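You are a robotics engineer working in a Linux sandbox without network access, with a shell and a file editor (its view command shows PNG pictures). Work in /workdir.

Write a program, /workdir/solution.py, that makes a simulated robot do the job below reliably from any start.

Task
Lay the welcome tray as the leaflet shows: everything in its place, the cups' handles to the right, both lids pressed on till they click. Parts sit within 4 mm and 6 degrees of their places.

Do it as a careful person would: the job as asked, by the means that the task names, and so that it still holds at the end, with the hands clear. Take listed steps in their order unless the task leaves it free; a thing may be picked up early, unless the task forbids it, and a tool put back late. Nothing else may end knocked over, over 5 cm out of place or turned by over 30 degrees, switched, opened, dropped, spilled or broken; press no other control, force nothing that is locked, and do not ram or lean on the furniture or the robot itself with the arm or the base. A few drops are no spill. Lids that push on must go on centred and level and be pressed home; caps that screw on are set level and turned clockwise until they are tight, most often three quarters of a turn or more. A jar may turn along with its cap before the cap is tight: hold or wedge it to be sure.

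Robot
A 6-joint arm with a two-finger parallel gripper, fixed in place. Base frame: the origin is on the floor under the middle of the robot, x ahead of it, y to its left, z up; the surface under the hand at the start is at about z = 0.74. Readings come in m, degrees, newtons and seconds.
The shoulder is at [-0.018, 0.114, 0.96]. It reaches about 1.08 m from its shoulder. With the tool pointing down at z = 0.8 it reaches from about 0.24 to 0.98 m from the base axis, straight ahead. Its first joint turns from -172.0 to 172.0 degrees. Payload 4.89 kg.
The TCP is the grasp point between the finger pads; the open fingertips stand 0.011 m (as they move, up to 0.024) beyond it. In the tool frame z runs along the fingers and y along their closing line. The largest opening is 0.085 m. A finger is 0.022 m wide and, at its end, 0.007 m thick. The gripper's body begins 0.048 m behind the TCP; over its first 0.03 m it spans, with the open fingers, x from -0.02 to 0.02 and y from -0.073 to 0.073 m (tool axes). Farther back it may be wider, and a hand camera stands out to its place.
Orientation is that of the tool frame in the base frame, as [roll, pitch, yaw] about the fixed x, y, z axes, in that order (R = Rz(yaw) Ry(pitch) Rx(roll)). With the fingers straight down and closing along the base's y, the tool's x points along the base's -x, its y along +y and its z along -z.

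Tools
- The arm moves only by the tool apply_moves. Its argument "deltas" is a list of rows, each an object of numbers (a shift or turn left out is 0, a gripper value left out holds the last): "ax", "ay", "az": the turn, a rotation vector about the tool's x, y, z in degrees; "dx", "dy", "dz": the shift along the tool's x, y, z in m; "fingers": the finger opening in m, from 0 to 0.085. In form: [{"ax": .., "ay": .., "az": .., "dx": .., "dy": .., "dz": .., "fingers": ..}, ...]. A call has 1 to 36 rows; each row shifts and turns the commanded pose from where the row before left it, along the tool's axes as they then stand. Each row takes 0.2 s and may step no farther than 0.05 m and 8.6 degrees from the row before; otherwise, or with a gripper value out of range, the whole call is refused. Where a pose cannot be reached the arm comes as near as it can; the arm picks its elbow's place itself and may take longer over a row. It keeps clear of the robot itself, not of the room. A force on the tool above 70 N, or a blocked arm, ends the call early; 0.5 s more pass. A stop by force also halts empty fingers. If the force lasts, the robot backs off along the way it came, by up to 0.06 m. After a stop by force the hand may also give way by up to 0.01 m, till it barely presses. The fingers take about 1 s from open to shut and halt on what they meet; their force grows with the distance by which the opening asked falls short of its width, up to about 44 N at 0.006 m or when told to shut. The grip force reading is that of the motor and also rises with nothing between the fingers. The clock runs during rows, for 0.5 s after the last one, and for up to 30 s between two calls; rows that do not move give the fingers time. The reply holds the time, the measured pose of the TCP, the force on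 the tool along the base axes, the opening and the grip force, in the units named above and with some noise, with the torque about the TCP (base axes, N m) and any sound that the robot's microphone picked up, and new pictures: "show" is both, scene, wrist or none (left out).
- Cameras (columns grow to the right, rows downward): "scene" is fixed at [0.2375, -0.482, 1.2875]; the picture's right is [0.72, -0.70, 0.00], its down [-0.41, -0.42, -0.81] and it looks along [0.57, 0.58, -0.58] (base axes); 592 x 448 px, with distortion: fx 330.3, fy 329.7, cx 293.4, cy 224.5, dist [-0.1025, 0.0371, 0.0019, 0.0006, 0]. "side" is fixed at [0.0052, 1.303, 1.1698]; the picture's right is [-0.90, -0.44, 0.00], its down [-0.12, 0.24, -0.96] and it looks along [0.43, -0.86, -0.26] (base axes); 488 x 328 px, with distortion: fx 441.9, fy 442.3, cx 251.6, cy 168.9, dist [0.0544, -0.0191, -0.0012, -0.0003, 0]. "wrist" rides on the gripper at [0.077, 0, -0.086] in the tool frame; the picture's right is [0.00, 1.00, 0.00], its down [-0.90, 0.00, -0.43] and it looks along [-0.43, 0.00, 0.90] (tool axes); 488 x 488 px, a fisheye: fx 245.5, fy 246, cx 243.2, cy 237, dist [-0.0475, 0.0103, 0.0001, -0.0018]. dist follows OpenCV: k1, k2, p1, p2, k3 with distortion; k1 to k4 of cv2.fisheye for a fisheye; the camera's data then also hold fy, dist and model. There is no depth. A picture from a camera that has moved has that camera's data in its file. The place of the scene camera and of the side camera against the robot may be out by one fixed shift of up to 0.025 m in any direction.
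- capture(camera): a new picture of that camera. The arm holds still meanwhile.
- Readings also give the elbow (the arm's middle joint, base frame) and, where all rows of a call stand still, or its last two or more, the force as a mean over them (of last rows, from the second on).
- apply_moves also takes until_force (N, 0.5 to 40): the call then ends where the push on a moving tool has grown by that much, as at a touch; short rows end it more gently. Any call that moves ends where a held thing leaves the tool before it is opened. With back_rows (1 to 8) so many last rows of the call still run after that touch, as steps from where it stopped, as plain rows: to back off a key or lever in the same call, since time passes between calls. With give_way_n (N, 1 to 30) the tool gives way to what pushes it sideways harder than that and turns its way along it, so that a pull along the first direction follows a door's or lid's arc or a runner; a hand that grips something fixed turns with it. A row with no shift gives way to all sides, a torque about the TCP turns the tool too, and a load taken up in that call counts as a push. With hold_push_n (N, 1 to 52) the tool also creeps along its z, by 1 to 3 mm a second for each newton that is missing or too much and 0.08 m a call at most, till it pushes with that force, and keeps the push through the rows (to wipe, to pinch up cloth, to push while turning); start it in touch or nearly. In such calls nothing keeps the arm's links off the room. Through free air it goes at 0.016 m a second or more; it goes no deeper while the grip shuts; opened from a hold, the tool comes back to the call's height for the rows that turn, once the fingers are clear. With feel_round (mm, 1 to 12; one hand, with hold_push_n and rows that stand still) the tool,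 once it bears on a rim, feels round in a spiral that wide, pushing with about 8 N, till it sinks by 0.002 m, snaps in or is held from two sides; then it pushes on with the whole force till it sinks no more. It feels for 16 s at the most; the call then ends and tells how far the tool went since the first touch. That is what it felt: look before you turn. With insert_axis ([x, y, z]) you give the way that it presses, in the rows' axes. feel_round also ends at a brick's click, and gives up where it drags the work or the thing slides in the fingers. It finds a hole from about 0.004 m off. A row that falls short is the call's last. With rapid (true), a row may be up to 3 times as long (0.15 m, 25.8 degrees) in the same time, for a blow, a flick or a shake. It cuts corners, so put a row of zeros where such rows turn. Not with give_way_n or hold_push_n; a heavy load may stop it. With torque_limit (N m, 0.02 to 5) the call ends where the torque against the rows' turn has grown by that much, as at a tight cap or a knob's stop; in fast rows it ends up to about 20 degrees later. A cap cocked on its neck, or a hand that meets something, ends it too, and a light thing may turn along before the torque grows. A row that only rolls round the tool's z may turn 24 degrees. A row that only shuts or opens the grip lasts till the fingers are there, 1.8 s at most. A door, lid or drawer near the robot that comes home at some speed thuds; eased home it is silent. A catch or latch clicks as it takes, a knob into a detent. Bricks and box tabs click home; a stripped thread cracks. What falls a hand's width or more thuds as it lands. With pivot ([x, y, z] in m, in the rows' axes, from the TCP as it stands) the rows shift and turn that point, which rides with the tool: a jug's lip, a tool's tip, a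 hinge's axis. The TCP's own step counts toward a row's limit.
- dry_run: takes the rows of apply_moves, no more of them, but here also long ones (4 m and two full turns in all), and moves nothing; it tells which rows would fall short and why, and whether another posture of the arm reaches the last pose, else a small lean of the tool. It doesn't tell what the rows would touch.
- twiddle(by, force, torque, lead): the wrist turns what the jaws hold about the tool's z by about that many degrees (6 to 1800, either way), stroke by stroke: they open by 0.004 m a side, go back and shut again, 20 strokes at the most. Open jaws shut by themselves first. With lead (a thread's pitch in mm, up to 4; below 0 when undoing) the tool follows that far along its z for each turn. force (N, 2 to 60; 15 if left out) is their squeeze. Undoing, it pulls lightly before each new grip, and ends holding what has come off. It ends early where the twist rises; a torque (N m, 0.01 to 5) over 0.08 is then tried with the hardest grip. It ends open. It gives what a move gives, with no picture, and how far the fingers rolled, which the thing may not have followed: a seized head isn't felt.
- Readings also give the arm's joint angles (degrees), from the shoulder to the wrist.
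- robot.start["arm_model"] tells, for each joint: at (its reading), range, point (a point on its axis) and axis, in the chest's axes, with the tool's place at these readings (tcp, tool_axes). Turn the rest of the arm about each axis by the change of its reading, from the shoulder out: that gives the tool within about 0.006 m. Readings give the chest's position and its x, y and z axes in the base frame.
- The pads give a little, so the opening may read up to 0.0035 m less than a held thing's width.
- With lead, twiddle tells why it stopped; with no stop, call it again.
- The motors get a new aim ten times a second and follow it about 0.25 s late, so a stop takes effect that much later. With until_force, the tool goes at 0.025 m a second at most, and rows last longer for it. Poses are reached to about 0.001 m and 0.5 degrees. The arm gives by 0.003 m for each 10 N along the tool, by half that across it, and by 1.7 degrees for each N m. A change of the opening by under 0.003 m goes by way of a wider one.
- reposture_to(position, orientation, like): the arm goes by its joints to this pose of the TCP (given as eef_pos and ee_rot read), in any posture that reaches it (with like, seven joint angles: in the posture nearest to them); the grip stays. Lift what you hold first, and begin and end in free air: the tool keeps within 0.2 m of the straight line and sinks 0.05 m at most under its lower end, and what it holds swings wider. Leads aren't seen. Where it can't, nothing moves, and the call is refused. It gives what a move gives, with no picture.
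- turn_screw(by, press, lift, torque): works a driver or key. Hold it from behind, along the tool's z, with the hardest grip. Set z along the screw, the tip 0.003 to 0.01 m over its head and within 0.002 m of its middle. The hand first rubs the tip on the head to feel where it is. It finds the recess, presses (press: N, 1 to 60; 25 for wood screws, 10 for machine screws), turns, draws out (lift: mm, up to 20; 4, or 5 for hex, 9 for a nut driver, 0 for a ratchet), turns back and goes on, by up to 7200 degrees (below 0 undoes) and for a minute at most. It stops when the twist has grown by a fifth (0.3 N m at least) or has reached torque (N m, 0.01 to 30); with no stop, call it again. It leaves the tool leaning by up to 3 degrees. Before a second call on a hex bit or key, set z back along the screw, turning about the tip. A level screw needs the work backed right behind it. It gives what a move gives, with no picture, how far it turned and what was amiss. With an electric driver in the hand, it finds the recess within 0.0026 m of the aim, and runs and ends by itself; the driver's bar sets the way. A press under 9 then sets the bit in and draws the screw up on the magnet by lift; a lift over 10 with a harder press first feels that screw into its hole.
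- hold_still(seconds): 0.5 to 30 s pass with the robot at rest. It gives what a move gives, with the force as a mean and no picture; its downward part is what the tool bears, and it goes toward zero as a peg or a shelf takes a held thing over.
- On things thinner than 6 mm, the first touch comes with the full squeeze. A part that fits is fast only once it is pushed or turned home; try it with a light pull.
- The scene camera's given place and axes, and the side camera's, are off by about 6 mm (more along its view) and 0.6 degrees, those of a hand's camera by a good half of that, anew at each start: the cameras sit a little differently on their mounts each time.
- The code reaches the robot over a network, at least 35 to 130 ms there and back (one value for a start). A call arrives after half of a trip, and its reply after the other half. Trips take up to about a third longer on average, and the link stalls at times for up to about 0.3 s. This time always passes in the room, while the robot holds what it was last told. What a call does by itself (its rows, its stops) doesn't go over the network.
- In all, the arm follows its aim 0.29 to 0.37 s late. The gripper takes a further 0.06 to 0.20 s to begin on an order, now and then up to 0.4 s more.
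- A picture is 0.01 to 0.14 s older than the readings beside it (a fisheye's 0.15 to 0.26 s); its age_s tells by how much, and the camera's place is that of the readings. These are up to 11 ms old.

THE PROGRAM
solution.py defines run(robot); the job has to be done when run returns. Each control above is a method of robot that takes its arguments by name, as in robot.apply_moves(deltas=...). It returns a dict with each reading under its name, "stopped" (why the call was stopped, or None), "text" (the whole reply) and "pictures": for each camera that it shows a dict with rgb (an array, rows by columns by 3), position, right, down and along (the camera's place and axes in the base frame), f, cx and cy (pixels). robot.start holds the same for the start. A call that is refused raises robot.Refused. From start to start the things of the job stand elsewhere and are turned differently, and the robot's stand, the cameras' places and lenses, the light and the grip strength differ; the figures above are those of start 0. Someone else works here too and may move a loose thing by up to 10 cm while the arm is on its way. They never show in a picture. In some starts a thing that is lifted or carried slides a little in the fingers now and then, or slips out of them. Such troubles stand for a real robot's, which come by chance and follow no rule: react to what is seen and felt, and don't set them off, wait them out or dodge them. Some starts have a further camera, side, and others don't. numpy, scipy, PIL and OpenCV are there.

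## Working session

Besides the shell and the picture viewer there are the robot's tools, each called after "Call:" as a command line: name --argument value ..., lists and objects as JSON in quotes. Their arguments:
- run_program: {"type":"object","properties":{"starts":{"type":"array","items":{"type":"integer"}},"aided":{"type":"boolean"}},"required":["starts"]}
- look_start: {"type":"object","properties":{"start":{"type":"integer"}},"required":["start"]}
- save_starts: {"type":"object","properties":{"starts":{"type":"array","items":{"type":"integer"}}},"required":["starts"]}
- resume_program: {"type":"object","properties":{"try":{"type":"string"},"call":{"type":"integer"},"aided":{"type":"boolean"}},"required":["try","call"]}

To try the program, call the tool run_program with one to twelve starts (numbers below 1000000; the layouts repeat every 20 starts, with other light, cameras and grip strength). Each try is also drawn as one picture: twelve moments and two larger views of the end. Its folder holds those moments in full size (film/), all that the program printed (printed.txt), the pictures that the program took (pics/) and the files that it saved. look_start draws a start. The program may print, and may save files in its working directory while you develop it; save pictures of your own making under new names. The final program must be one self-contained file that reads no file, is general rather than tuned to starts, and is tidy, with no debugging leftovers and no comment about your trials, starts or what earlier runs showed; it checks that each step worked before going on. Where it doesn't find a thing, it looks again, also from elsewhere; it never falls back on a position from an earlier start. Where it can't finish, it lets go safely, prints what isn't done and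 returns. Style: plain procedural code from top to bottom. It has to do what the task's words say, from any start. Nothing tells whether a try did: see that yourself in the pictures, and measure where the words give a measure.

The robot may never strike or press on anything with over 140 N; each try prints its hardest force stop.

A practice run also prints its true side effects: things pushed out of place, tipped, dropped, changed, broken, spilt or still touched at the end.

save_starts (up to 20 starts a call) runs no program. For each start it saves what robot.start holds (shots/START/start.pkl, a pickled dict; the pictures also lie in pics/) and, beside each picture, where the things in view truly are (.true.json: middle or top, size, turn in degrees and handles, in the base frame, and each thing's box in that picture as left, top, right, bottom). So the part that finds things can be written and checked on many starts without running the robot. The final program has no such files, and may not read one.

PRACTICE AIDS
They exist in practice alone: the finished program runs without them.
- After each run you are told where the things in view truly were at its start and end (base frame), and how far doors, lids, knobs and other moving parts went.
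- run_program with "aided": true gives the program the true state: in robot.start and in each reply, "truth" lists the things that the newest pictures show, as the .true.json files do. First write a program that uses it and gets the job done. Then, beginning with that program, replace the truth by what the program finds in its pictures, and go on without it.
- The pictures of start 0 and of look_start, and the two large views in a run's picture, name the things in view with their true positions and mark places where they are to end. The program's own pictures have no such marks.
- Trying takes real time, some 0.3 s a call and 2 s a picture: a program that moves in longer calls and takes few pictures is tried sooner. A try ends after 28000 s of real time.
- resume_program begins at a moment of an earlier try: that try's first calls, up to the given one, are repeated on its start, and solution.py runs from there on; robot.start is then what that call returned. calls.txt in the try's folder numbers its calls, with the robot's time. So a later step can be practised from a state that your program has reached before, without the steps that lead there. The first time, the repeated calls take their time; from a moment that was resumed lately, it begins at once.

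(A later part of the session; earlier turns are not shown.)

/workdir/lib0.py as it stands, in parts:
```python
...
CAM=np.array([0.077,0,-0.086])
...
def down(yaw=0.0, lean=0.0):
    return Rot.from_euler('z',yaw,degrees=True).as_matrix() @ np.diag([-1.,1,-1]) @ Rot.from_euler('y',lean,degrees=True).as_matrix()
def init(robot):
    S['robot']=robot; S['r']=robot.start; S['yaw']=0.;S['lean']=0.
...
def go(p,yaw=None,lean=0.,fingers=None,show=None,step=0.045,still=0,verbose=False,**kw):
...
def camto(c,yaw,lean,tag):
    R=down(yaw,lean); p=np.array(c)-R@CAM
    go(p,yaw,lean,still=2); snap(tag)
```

View /workdir/v/a.png

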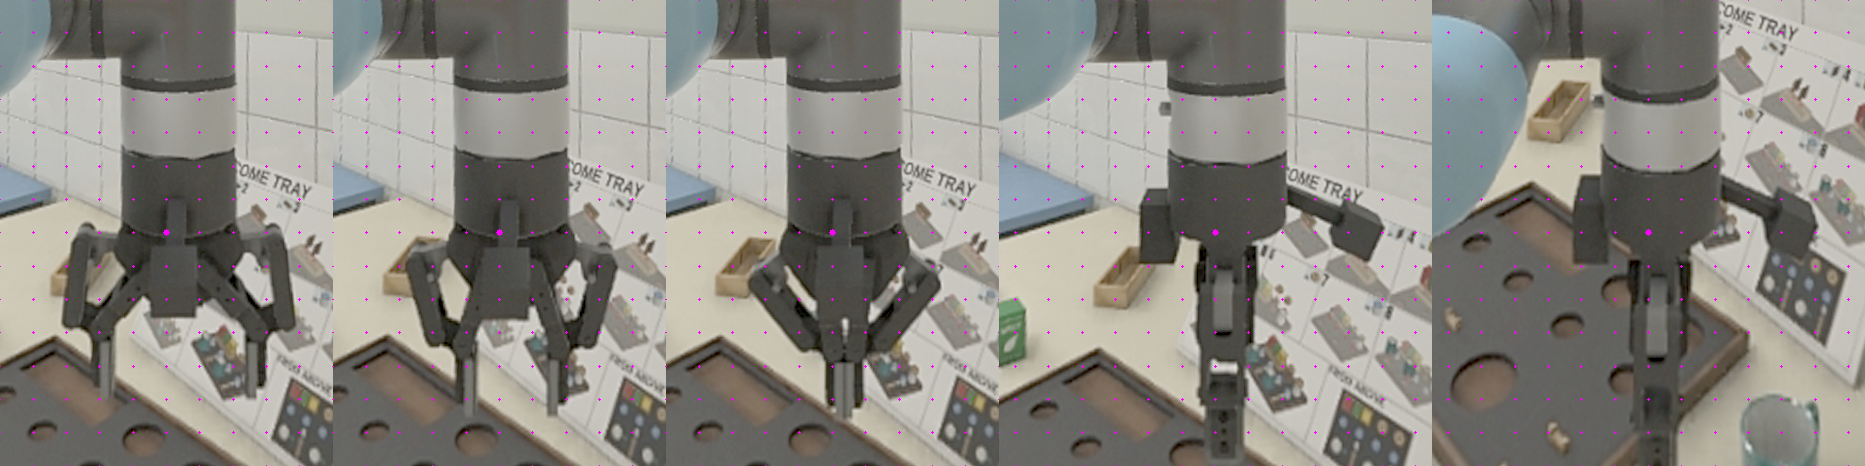

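View /workdir/v/b.png

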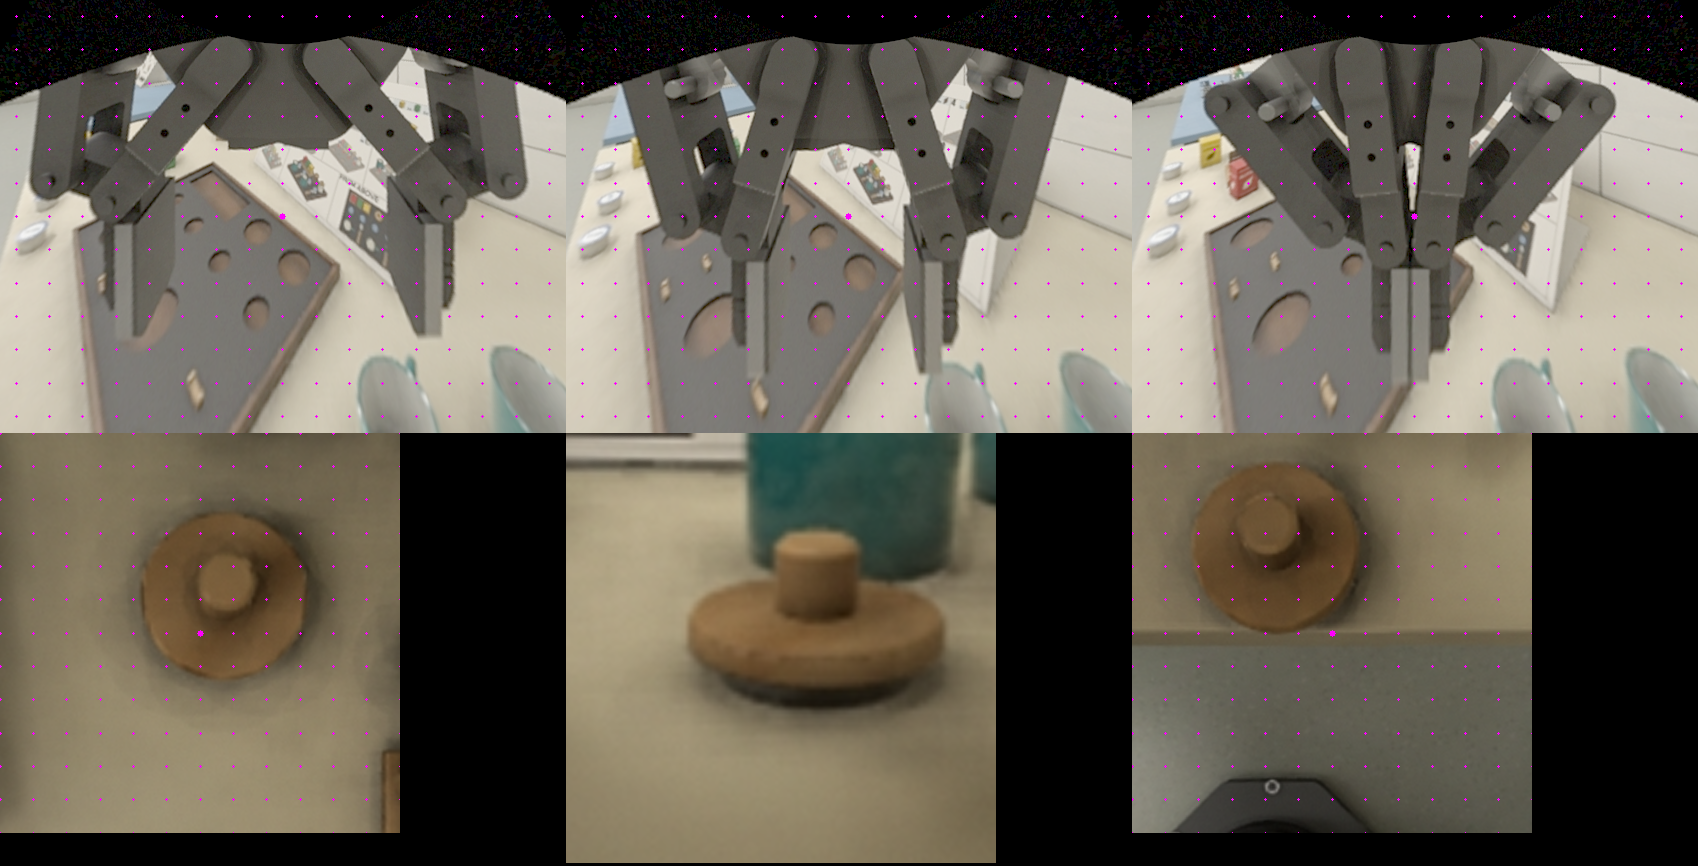

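```bash
cd /workdir; mkdir -p src
cat > collect.py <<'EOF'
TY={}
def reach(p,R):
    z=R[:,2]; w=p-0.242*z-[0.06,0,0.96]; r=np.hypot(*w[:2]); q=np.arctan2(w[1],w[0])-np.arcsin(min(1,0.1333/r))
    s=np.array([-np.sin(q),np.cos(q),0]); i=np.cross(s,z); i/=np.linalg.norm(i)
    return 0.25<np.linalg.norm(w+0.0997*i-0.1333*s)<0.805
def vant(x,y,h,yaw,tag):
    for lean in (0,-8,-16,-24,-32,-40):
        for yw in (yaw,np.degrees(np.arctan2(y,x-0.06))):
            f=np.array([np.cos(np.radians(yw)),np.sin(np.radians(yw)),0])
            c=np.array([x,y,0.74+h])-h*np.tan(np.radians(5-lean))*f; R=down(yw,lean)
            if reach(c-R@CAM,R): return camto(c,yw,lean,tag)
def run(robot):
    init(robot)
    key=tuple(np.round(robot.start['eef_pos'][:2],2)); tx,ty=min(TY.items(),key=lambda kv:np.hypot(kv[0][0]-key[0],kv[0][1]-key[1]))[1]
    pickle.dump(robot.start,open('st.pkl','wb'))
    go(list(robot.start['eef_pos'][:2])+[1.04],0)
    for i,(x,dy) in enumerate([(0.47,0.42),(0.80,0.42),(0.80,0),(0.80,-0.36),(0.47,-0.42),(0.47,0)]): vant(x,ty+dy,0.37,0,f's{i}')
    vant(tx,ty,0.32,90,'c0'); vant(tx,ty,0.32,-90,'c1'); vant(tx-0.03,ty,0.22,0,'c2')
    vant(tx-0.08,ty-0.36,0.22,0,'n0'); vant(tx+0.12,ty-0.38,0.24,0,'n1'); go([tx-0.05,ty,1.0],0); vant(tx-0.05,ty+0.38,0.23,0,'n2')
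EOF
python3 - <<'EOF'
import json,pickle
TY={}
for i in range(20):
    s=pickle.load(open(f'/workdir/shots/{i}/start.pkl','rb'))
    t=json.load(open(f'/workdir/shots/{i}/pics/000_scene.true.json'))['things'][0]
    TY[tuple(s['eef_pos'][:2])]=t['centre'][:2]
open('/workdir/solution.py','w').write(open('/workdir/lib0.py').read()+open('/workdir/collect.py').read().replace('TY={}','TY='+repr(TY)))
EOF
```

```text
(no output)
```

Call:
run_program --starts '[0,1,2,3,4,5,6,7,8,9]'

```text
start 0: the program ran to its end; ended at 43 s after 26 calls; force stops 0; side effects: none; picture: runs/008_start0/film.png
truly, at the start (base frame, m): walnut tray middle [0.59, 0.099, 0.753], turned -87.0 degrees; tea rack middle [0.873, 0.454, 0.758], turned -145.0 degrees; divider middle [0.519, 0.509, 0.771], turned -90.0 degrees; divider middle [0.519, 0.461, 0.771], turned -90.0 degrees; red tea pack middle [0.514, 0.394, 0.776], turned -165.0 degrees; green tea pack middle [0.63, 0.399, 0.776], turned 171.0 degrees; yellow tea pack middle [0.461, 0.606, 0.776], turned -176.0 degrees; brown coffee canister middle [0.686, -0.397, 0.77], turned 34.0 degrees; white sugar canister middle [0.603, -0.275, 0.77], turned -20.0 degrees; teal cup middle [0.644, -0.197, 0.776], turned 2.0 degrees; wood-handled spoon middle [0.482, -0.248, 0.754], turned -90.0 degrees; teal cup middle [0.721, -0.292, 0.776], turned -87.0 degrees; wood-handled spoon middle [0.482, -0.292, 0.754], turned -90.0 degrees; milk portion middle [0.41, 0.426, 0.754], turned -85.0 degrees; milk portion middle [0.398, 0.319, 0.754], turned 155.0 degrees; milk portion middle [0.389, 0.595, 0.754], turned 52.0 degrees
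truly, at the end (base frame, m): walnut tray middle [0.59, 0.099, 0.753], turned -87.0 degrees; tea rack middle [0.873, 0.454, 0.758], turned -145.0 degrees; divider middle [0.519, 0.509, 0.771], turned -90.0 degrees; divider middle [0.519, 0.461, 0.771], turned -90.0 degrees; red tea pack middle [0.514, 0.394, 0.776], turned -165.0 degrees; green tea pack middle [0.63, 0.399, 0.776], turned 171.0 degrees; yellow tea pack middle [0.461, 0.606, 0.776], turned -176.0 degrees; brown coffee canister middle [0.686, -0.397, 0.77], turned 34.0 degrees; white sugar canister middle [0.603, -0.275, 0.77], turned -20.0 degrees; teal cup middle [0.644, -0.197, 0.776], turned 2.0 degrees; wood-handled spoon middle [0.482, -0.248, 0.754], turned -90.0 degrees; teal cup middle [0.721, -0.292, 0.776], turned -87.0 degrees; wood-handled spoon middle [0.482, -0.292, 0.754], turned -90.0 degrees; milk portion middle [0.41, 0.426, 0.754], turned -85.0 degrees; milk portion middle [0.398, 0.319, 0.754], turned 155.0 degrees; milk portion middle [0.389, 0.595, 0.754], turned 52.0 degrees

start 1: the program ran to its end; ended at 44 s after 26 calls; force stops 0; side effects: none; picture: runs/008_start1/film.png
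truly, at the start (base frame, m): walnut tray middle [0.581, 0.058, 0.753], turned -89.0 degrees; tea rack middle [0.605, 0.407, 0.758], turned 81.0 degrees; divider middle [0.519, 0.459, 0.771], turned -90.0 degrees; divider middle [0.519, 0.411, 0.771], turned -90.0 degrees; red tea pack middle [0.835, 0.432, 0.776], turned 45.0 degrees; green tea pack middle [0.758, 0.365, 0.776], turned -36.0 degrees; yellow tea pack middle [0.639, 0.564, 0.776], turned -140.0 degrees; brown coffee canister middle [0.59, -0.315, 0.77], turned -122.0 degrees; white sugar canister middle [0.655, -0.212, 0.77], turned -116.0 degrees; teal cup middle [0.775, -0.236, 0.776], turned 167.0 degrees; wood-handled spoon middle [0.482, -0.298, 0.754], turned -90.0 degrees; teal cup middle [0.723, -0.425, 0.776], turned 174.0 degrees; wood-handled spoon middle [0.482, -0.342, 0.754], turned -90.0 degrees; milk portion middle [0.476, 0.519, 0.754], turned -154.0 degrees; milk portion middle [0.396, 0.192, 0.754], turned 120.0 degrees; milk portion middle [0.444, 0.327, 0.754], turned -150.0 degrees
truly, at the end (base frame, m): walnut tray middle [0.581, 0.058, 0.753], turned -89.0 degrees; tea rack middle [0.605, 0.407, 0.758], turned 81.0 degrees; divider middle [0.519, 0.459, 0.771], turned -90.0 degrees; divider middle [0.519, 0.411, 0.771], turned -90.0 degrees; red tea pack middle [0.835, 0.432, 0.776], turned 45.0 degrees; green tea pack middle [0.758, 0.365, 0.776], turned -36.0 degrees; yellow tea pack middle [0.639, 0.564, 0.776], turned -140.0 degrees; brown coffee canister middle [0.59, -0.315, 0.77], turned -122.0 degrees; white sugar canister middle [0.655, -0.212, 0.77], turned -116.0 degrees; teal cup middle [0.775, -0.236, 0.776], turned 167.0 degrees; wood-handled spoon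 middle [0.482, -0.298, 0.754], turned -90.0 degrees; teal cup middle [0.723, -0.425, 0.776], turned 174.0 degrees; wood-handled spoon middle [0.482, -0.342, 0.754], turned -90.0 degrees; milk portion middle [0.476, 0.519, 0.754], turned -154.0 degrees; milk portion middle [0.396, 0.192, 0.754], turned 120.0 degrees; milk portion middle [0.444, 0.327, 0.754], turned -150.0 degrees

start 2: the program ran to its end; ended at 44 s after 26 calls; force stops 0; side effects: none; picture: runs/008_start2/film.png
truly, at the start (base frame, m): walnut tray middle [0.65, 0.162, 0.753], turned -93.0 degrees; tea rack middle [0.661, 0.481, 0.758], turned -92.0 degrees; divider middle [0.569, 0.559, 0.771], turned -90.0 degrees; divider middle [0.569, 0.511, 0.771], turned -90.0 degrees; red tea pack middle [0.825, 0.494, 0.776], turned 21.0 degrees; green tea pack middle [0.75, 0.418, 0.776], turned -37.0 degrees; yellow tea pack middle [0.617, 0.64, 0.776], turned -10.0 degrees; brown coffee canister middle [0.448, -0.01, 0.77], turned 94.0 degrees; white sugar canister middle [0.78, -0.27, 0.77], turned 37.0 degrees; teal cup middle [0.67, -0.166, 0.776], turned -99.0 degrees; wood-handled spoon middle [0.532, -0.198, 0.754], turned -90.0 degrees; teal cup middle [0.867, -0.151, 0.776], turned -71.0 degrees; wood-handled spoon middle [0.534, -0.243, 0.754], turned -90.0 degrees; milk portion middle [0.75, 0.527, 0.754], turned 121.0 degrees; milk portion middle [0.502, 0.643, 0.754], turned -7.0 degrees; milk portion middle [0.468, 0.197, 0.754], turned -98.0 degrees
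truly, at the end (base frame, m): walnut tray middle [0.65, 0.162, 0.753], turned -93.0 degrees; tea rack middle [0.661, 0.481, 0.758], turned -92.0 degrees; divider middle [0.569, 0.559, 0.771], turned -90.0 degrees; divider middle [0.569, 0.511, 0.771], turned -90.0 degrees; red tea pack middle [0.825, 0.494, 0.776], turned 21.0 degrees; green tea pack middle [0.75, 0.418, 0.776], turned -37.0 degrees; yellow tea pack middle [0.617, 0.64, 0.776], turned -10.0 degrees; brown coffee canister middle [0.448, -0.01, 0.77], turned 94.0 degrees; white sugar canister middle [0.78, -0.27, 0.77], turned 37.0 degrees; teal cup middle [0.67, -0.166, 0.776], turned -99.0 degrees; wood-handled spoon middle [0.532, -0.198, 0.754], turned -90.0 degrees; teal cup middle [0.867, -0.151, 0.776], turned -71.0 degrees; wood-handled spoon middle [0.534, -0.243, 0.754], turned -90.0 degrees; milk portion middle [0.75, 0.527, 0.754], turned 121.0 degrees; milk portion middle [0.502, 0.643, 0.754], turned -7.0 degrees; milk portion middle [0.468, 0.197, 0.754], turned -98.0 degrees

start 3: the program ran to its end; ended at 40 s after 26 calls; force stops 0; side effects: none; picture: runs/008_start3/film.png
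truly, at the start (base frame, m): walnut tray middle [0.646, -0.291, 0.753], turned -89.0 degrees; tea rack middle [0.72, 0.025, 0.758], turned -84.0 degrees; divider middle [0.569, 0.109, 0.771], turned -90.0 degrees; divider middle [0.569, 0.061, 0.771], turned -90.0 degrees; red tea pack middle [0.876, 0.168, 0.776], turned 137.0 degrees; green tea pack middle [0.493, -0.057, 0.776], turned -90.0 degrees; yellow tea pack middle [0.638, 0.0, 0.776], turned -137.0 degrees; brown coffee canister middle [0.64, -0.682, 0.77], turned 180.0 degrees; white sugar canister middle [0.43, -0.437, 0.77], turned -73.0 degrees; teal cup middle [0.833, -0.584, 0.776], turned -101.0 degrees; wood-handled spoon middle [0.532, -0.648, 0.754], turned -90.0 degrees; teal cup middle [0.734, -0.664, 0.776], turned 107.0 degrees; wood-handled spoon middle [0.532, -0.692, 0.754], turned -90.0 degrees; milk portion middle [0.861, 0.016, 0.754], turned -150.0 degrees; milk portion middle [0.487, 0.071, 0.754], turned 114.0 degrees; milk portion middle [0.797, 0.064, 0.754], turned 4.0 degrees
truly, at the end (base frame, m): walnut tray middle [0.646, -0.291, 0.753], turned -89.0 degrees; tea rack middle [0.72, 0.025, 0.758], turned -84.0 degrees; divider middle [0.569, 0.109, 0.771], turned -90.0 degrees; divider middle [0.569, 0.061, 0.771], turned -90.0 degrees; red tea pack middle [0.876, 0.168, 0.776], turned 137.0 degrees; green tea pack middle [0.493, -0.057, 0.776], turned -90.0 degrees; yellow tea pack middle [0.638, 0.0, 0.776], turned -137.0 degrees; brown coffee canister middle [0.64, -0.682, 0.77], turned 180.0 degrees; white sugar canister middle [0.43, -0.437, 0.77], turned -73.0 degrees; teal cup middle [0.833, -0.584, 0.776], turned -101.0 degrees; wood-handled spoon middle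 [0.532, -0.648, 0.754], turned -90.0 degrees; teal cup middle [0.734, -0.664, 0.776], turned 107.0 degrees; wood-handled spoon middle [0.532, -0.692, 0.754], turned -90.0 degrees; milk portion middle [0.861, 0.016, 0.754], turned -150.0 degrees; milk portion middle [0.487, 0.071, 0.754], turned 114.0 degrees; milk portion middle [0.797, 0.064, 0.754], turned 4.0 degrees

start 4: the program ran to its end; ended at 43 s after 26 calls; force stops 0; side effects: none; picture: runs/008_start4/film.png
truly, at the start (base frame, m): walnut tray middle [0.704, 0.131, 0.753], turned -90.0 degrees; tea rack middle [0.705, 0.446, 0.758], turned -94.0 degrees; divider middle [0.619, 0.559, 0.771], turned -90.0 degrees; divider middle [0.619, 0.511, 0.771], turned -90.0 degrees; red tea pack middle [0.806, 0.625, 0.776], turned -171.0 degrees; green tea pack middle [0.725, 0.582, 0.776], turned -111.0 degrees; yellow tea pack middle [0.895, 0.507, 0.776], turned -178.0 degrees; brown coffee canister middle [0.696, -0.315, 0.77], turned -8.0 degrees; white sugar canister middle [0.706, -0.128, 0.77], turned -86.0 degrees; teal cup middle [0.838, -0.158, 0.776], turned 124.0 degrees; wood-handled spoon middle [0.582, -0.198, 0.754], turned -90.0 degrees; teal cup middle [0.896, -0.266, 0.776], turned 168.0 degrees; wood-handled spoon middle [0.582, -0.242, 0.754], turned -90.0 degrees; milk portion middle [0.484, 0.03, 0.754], turned -141.0 degrees; milk portion middle [0.495, 0.174, 0.754], turned -33.0 degrees; milk portion middle [0.804, 0.446, 0.754], turned 40.0 degrees
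truly, at the end (base frame, m): walnut tray middle [0.704, 0.131, 0.753], turned -90.0 degrees; tea rack middle [0.705, 0.446, 0.758], turned -94.0 degrees; divider middle [0.619, 0.559, 0.771], turned -90.0 degrees; divider middle [0.619, 0.511, 0.771], turned -90.0 degrees; red tea pack middle [0.806, 0.625, 0.776], turned -171.0 degrees; green tea pack middle [0.725, 0.582, 0.776], turned -111.0 degrees; yellow tea pack middle [0.895, 0.507, 0.776], turned -178.0 degrees; brown coffee canister middle [0.696, -0.315, 0.77], turned -8.0 degrees; white sugar canister middle [0.706, -0.128, 0.77], turned -86.0 degrees; teal cup middle [0.838, -0.158, 0.776], turned 124.0 degrees; wood-handled spoon middle [0.582, -0.198, 0.754], turned -90.0 degrees; teal cup middle [0.896, -0.266, 0.776], turned 168.0 degrees; wood-handled spoon middle [0.582, -0.242, 0.754], turned -90.0 degrees; milk portion middle [0.484, 0.03, 0.754], turned -141.0 degrees; milk portion middle [0.495, 0.174, 0.754], turned -33.0 degrees; milk portion middle [0.804, 0.446, 0.754], turned 40.0 degrees

start 5: the program ran to its end; ended at 42 s after 26 calls; force stops 0; side effects: none; picture: runs/008_start5/film.png
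truly, at the start (base frame, m): walnut tray middle [0.631, 0.153, 0.753], turned -92.0 degrees; tea rack middle [0.752, 0.484, 0.758], turned -176.0 degrees; divider middle [0.619, 0.559, 0.771], turned -90.0 degrees; divider middle [0.619, 0.511, 0.771], turned -90.0 degrees; red tea pack middle [0.541, 0.566, 0.776], turned 1.0 degrees; green tea pack middle [0.886, 0.573, 0.776], turned 178.0 degrees; yellow tea pack middle [0.583, 0.454, 0.776], turned 151.0 degrees; brown coffee canister middle [0.739, -0.267, 0.77], turned 143.0 degrees; white sugar canister middle [0.545, -0.34, 0.77], turned 157.0 degrees; teal cup middle [0.795, -0.115, 0.776], turned -73.0 degrees; wood-handled spoon middle [0.582, -0.198, 0.754], turned -90.0 degrees; teal cup middle [0.931, -0.227, 0.776], turned -134.0 degrees; wood-handled spoon middle [0.582, -0.242, 0.754], turned -90.0 degrees; milk portion middle [0.851, 0.641, 0.754], turned 83.0 degrees; milk portion middle [0.824, 0.381, 0.754], turned -85.0 degrees; milk portion middle [0.647, 0.389, 0.754], turned 86.0 degrees
truly, at the end (base frame, m): walnut tray middle [0.631, 0.153, 0.753], turned -92.0 degrees; tea rack middle [0.752, 0.484, 0.758], turned -176.0 degrees; divider middle [0.619, 0.559, 0.771], turned -90.0 degrees; divider middle [0.619, 0.511, 0.771], turned -90.0 degrees; red tea pack middle [0.541, 0.566, 0.776], turned 1.0 degrees; green tea pack middle [0.886, 0.573, 0.776], turned 178.0 degrees; yellow tea pack middle [0.583, 0.454, 0.776], turned 151.0 degrees; brown coffee canister middle [0.739, -0.267, 0.77], turned 143.0 degrees; white sugar canister middle [0.545, -0.34, 0.77], turned 157.0 degrees; teal cup middle [0.795, -0.115, 0.776], turned -73.0 degrees; wood-handled spoon middle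 [0.582, -0.198, 0.754], turned -90.0 degrees; teal cup middle [0.931, -0.227, 0.776], turned -134.0 degrees; wood-handled spoon middle [0.582, -0.242, 0.754], turned -90.0 degrees; milk portion middle [0.851, 0.641, 0.754], turned 83.0 degrees; milk portion middle [0.824, 0.381, 0.754], turned -85.0 degrees; milk portion middle [0.647, 0.389, 0.754], turned 86.0 degrees

start 6: the program ran to its end; ended at 44 s after 26 calls; force stops 0; side effects: none; picture: runs/008_start6/film.png
truly, at the start (base frame, m): walnut tray middle [0.579, 0.149, 0.753], turned -91.0 degrees; tea rack middle [0.624, 0.464, 0.758], turned -86.0 degrees; divider middle [0.519, 0.559, 0.771], turned -90.0 degrees; divider middle [0.519, 0.511, 0.771], turned -90.0 degrees; red tea pack middle [0.813, 0.63, 0.776], turned 6.0 degrees; green tea pack middle [0.543, 0.403, 0.776], turned 79.0 degrees; yellow tea pack middle [0.726, 0.562, 0.776], turned -18.0 degrees; brown coffee canister middle [0.755, -0.27, 0.77], turned 141.0 degrees; white sugar canister middle [0.52, -0.355, 0.77], turned -30.0 degrees; teal cup middle [0.745, -0.119, 0.776], turned 174.0 degrees; wood-handled spoon middle [0.482, -0.198, 0.754], turned -90.0 degrees; teal cup middle [0.651, -0.235, 0.776], turned 40.0 degrees; wood-handled spoon middle [0.482, -0.242, 0.754], turned -90.0 degrees; milk portion middle [0.706, 0.647, 0.754], turned -4.0 degrees; milk portion middle [0.465, 0.396, 0.754], turned 129.0 degrees; milk portion middle [0.602, 0.604, 0.754], turned -132.0 degrees
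truly, at the end (base frame, m): walnut tray middle [0.579, 0.149, 0.753], turned -91.0 degrees; tea rack middle [0.624, 0.464, 0.758], turned -86.0 degrees; divider middle [0.519, 0.559, 0.771], turned -90.0 degrees; divider middle [0.519, 0.511, 0.771], turned -90.0 degrees; red tea pack middle [0.813, 0.63, 0.776], turned 6.0 degrees; green tea pack middle [0.543, 0.403, 0.776], turned 79.0 degrees; yellow tea pack middle [0.726, 0.562, 0.776], turned -18.0 degrees; brown coffee canister middle [0.755, -0.27, 0.77], turned 141.0 degrees; white sugar canister middle [0.52, -0.355, 0.77], turned -30.0 degrees; teal cup middle [0.745, -0.119, 0.776], turned 174.0 degrees; wood-handled spoon middle [0.482, -0.198, 0.754], turned -90.0 degrees; teal cup middle [0.651, -0.235, 0.776], turned 40.0 degrees; wood-handled spoon middle [0.482, -0.242, 0.754], turned -90.0 degrees; milk portion middle [0.706, 0.647, 0.754], turned -4.0 degrees; milk portion middle [0.465, 0.396, 0.754], turned 129.0 degrees; milk portion middle [0.602, 0.604, 0.754], turned -132.0 degrees

start 7: the program ran to its end; ended at 46 s after 26 calls; force stops 0; side effects: none; picture: runs/008_start7/film.png
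truly, at the start (base frame, m): walnut tray middle [0.639, 0.199, 0.753], turned -92.0 degrees; tea rack middle [0.671, 0.553, 0.758], turned -92.0 degrees; divider middle [0.569, 0.609, 0.771], turned -90.0 degrees; divider middle [0.569, 0.561, 0.771], turned -90.0 degrees; red tea pack middle [0.829, 0.567, 0.776], turned 130.0 degrees; green tea pack middle [0.826, 0.472, 0.776], turned -3.0 degrees; yellow tea pack middle [0.651, 0.723, 0.776], turned -82.0 degrees; brown coffee canister middle [0.674, -0.237, 0.77], turned -117.0 degrees; white sugar canister middle [0.703, -0.084, 0.77], turned 74.0 degrees; teal cup middle [0.875, -0.091, 0.776], turned 30.0 degrees; wood-handled spoon middle [0.532, -0.148, 0.754], turned -90.0 degrees; teal cup middle [0.813, -0.211, 0.776], turned -116.0 degrees; wood-handled spoon middle [0.532, -0.192, 0.754], turned -90.0 degrees; milk portion middle [0.479, 0.64, 0.754], turned -168.0 degrees; milk portion middle [0.481, 0.573, 0.754], turned 17.0 degrees; milk portion middle [0.458, 0.241, 0.754], turned 61.0 degrees
truly, at the end (base frame, m): walnut tray middle [0.639, 0.199, 0.753], turned -92.0 degrees; tea rack middle [0.671, 0.553, 0.758], turned -92.0 degrees; divider middle [0.569, 0.609, 0.771], turned -90.0 degrees; divider middle [0.569, 0.561, 0.771], turned -90.0 degrees; red tea pack middle [0.829, 0.567, 0.776], turned 130.0 degrees; green tea pack middle [0.826, 0.472, 0.776], turned -3.0 degrees; yellow tea pack middle [0.651, 0.723, 0.776], turned -82.0 degrees; brown coffee canister middle [0.674, -0.237, 0.77], turned -117.0 degrees; white sugar canister middle [0.703, -0.084, 0.77], turned 74.0 degrees; teal cup middle [0.875, -0.091, 0.776], turned 30.0 degrees; wood-handled spoon middle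 [0.532, -0.148, 0.754], turned -90.0 degrees; teal cup middle [0.813, -0.211, 0.776], turned -116.0 degrees; wood-handled spoon middle [0.532, -0.192, 0.754], turned -90.0 degrees; milk portion middle [0.479, 0.64, 0.754], turned -168.0 degrees; milk portion middle [0.481, 0.573, 0.754], turned 17.0 degrees; milk portion middle [0.458, 0.241, 0.754], turned 61.0 degrees

start 8: the program ran to its end; ended at 43 s after 26 calls; force stops 0; side effects: none; picture: runs/008_start8/film.png
truly, at the start (base frame, m): walnut tray middle [0.524, 0.1, 0.753], turned -90.0 degrees; tea rack middle [0.591, 0.37, 0.758], turned -174.0 degrees; divider middle [0.469, 0.509, 0.771], turned -90.0 degrees; divider middle [0.469, 0.461, 0.771], turned -90.0 degrees; red tea pack middle [0.697, 0.45, 0.776], turned 112.0 degrees; green tea pack middle [0.468, 0.343, 0.776], turned -2.0 degrees; yellow tea pack middle [0.788, 0.528, 0.776], turned 141.0 degrees; brown coffee canister middle [0.595, -0.321, 0.77], turned 47.0 degrees; white sugar canister middle [0.555, -0.162, 0.77], turned -90.0 degrees; teal cup middle [0.638, -0.163, 0.776], turned -69.0 degrees; wood-handled spoon middle [0.447, -0.248, 0.754], turned -93.0 degrees; teal cup middle [0.808, -0.256, 0.776], turned -39.0 degrees; wood-handled spoon middle [0.432, -0.292, 0.754], turned -90.0 degrees; milk portion middle [0.47, 0.419, 0.754], turned -13.0 degrees; milk portion middle [0.322, 0.297, 0.754], turned 54.0 degrees; milk portion middle [0.384, 0.394, 0.754], turned -129.0 degrees
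truly, at the end (base frame, m): walnut tray middle [0.524, 0.1, 0.753], turned -90.0 degrees; tea rack middle [0.591, 0.37, 0.758], turned -174.0 degrees; divider middle [0.469, 0.509, 0.771], turned -90.0 degrees; divider middle [0.469, 0.461, 0.771], turned -90.0 degrees; red tea pack middle [0.697, 0.45, 0.776], turned 112.0 degrees; green tea pack middle [0.468, 0.343, 0.776], turned -2.0 degrees; yellow tea pack middle [0.788, 0.528, 0.776], turned 141.0 degrees; brown coffee canister middle [0.595, -0.321, 0.77], turned 47.0 degrees; white sugar canister middle [0.555, -0.162, 0.77], turned -90.0 degrees; teal cup middle [0.638, -0.163, 0.776], turned -69.0 degrees; wood-handled spoon middle [0.447, -0.248, 0.754], turned -93.0 degrees; teal cup middle [0.808, -0.256, 0.776], turned -39.0 degrees; wood-handled spoon middle [0.432, -0.292, 0.754], turned -90.0 degrees; milk portion middle [0.47, 0.419, 0.754], turned -13.0 degrees; milk portion middle [0.322, 0.297, 0.754], turned 54.0 degrees; milk portion middle [0.384, 0.394, 0.754], turned -129.0 degrees

start 9: the program ran to its end; ended at 44 s after 26 calls; force stops 0; side effects: none; picture: runs/008_start9/film.png
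truly, at the start (base frame, m): walnut tray middle [0.678, 0.0, 0.753], turned 179.0 degrees; tea rack middle [0.709, 0.389, 0.758], turned -98.0 degrees; divider middle [0.619, 0.459, 0.771], turned -90.0 degrees; divider middle [0.619, 0.411, 0.771], turned -90.0 degrees; red tea pack middle [0.967, 0.309, 0.776], turned -52.0 degrees; green tea pack middle [0.831, 0.348, 0.776], turned 163.0 degrees; yellow tea pack middle [0.756, 0.241, 0.776], turned 125.0 degrees; brown coffee canister middle [0.721, -0.204, 0.77], turned 64.0 degrees; white sugar canister middle [0.635, -0.42, 0.77], turned -31.0 degrees; teal cup middle [0.821, -0.228, 0.776], turned -155.0 degrees; wood-handled spoon middle [0.582, -0.298, 0.754], turned -90.0 degrees; teal cup middle [0.801, -0.379, 0.776], turned -11.0 degrees; wood-handled spoon middle [0.582, -0.342, 0.754], turned -90.0 degrees; milk portion middle [0.516, 0.516, 0.754], turned -173.0 degrees; milk portion middle [0.653, 0.221, 0.754], turned -9.0 degrees; milk portion middle [0.701, 0.56, 0.754], turned 29.0 degrees
truly, at the end (base frame, m): walnut tray middle [0.678, 0.0, 0.753], turned 179.0 degrees; tea rack middle [0.709, 0.389, 0.758], turned -98.0 degrees; divider middle [0.619, 0.459, 0.771], turned -90.0 degrees; divider middle [0.619, 0.411, 0.771], turned -90.0 degrees; red tea pack middle [0.967, 0.309, 0.776], turned -52.0 degrees; green tea pack middle [0.831, 0.348, 0.776], turned 163.0 degrees; yellow tea pack middle [0.756, 0.241, 0.776], turned 125.0 degrees; brown coffee canister middle [0.721, -0.204, 0.77], turned 64.0 degrees; white sugar canister middle [0.635, -0.42, 0.77], turned -31.0 degrees; teal cup middle [0.821, -0.228, 0.776], turned -155.0 degrees; wood-handled spoon middle [0.582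, -0.298, 0.754], turned -90.0 degrees; teal cup middle [0.801, -0.379, 0.776], turned -11.0 degrees; wood-handled spoon middle [0.582, -0.342, 0.754], turned -90.0 degrees; milk portion middle [0.516, 0.516, 0.754], turned -173.0 degrees; milk portion middle [0.653, 0.221, 0.754], turned -9.0 degrees; milk portion middle [0.701, 0.56, 0.754], turned 29.0 degrees
```

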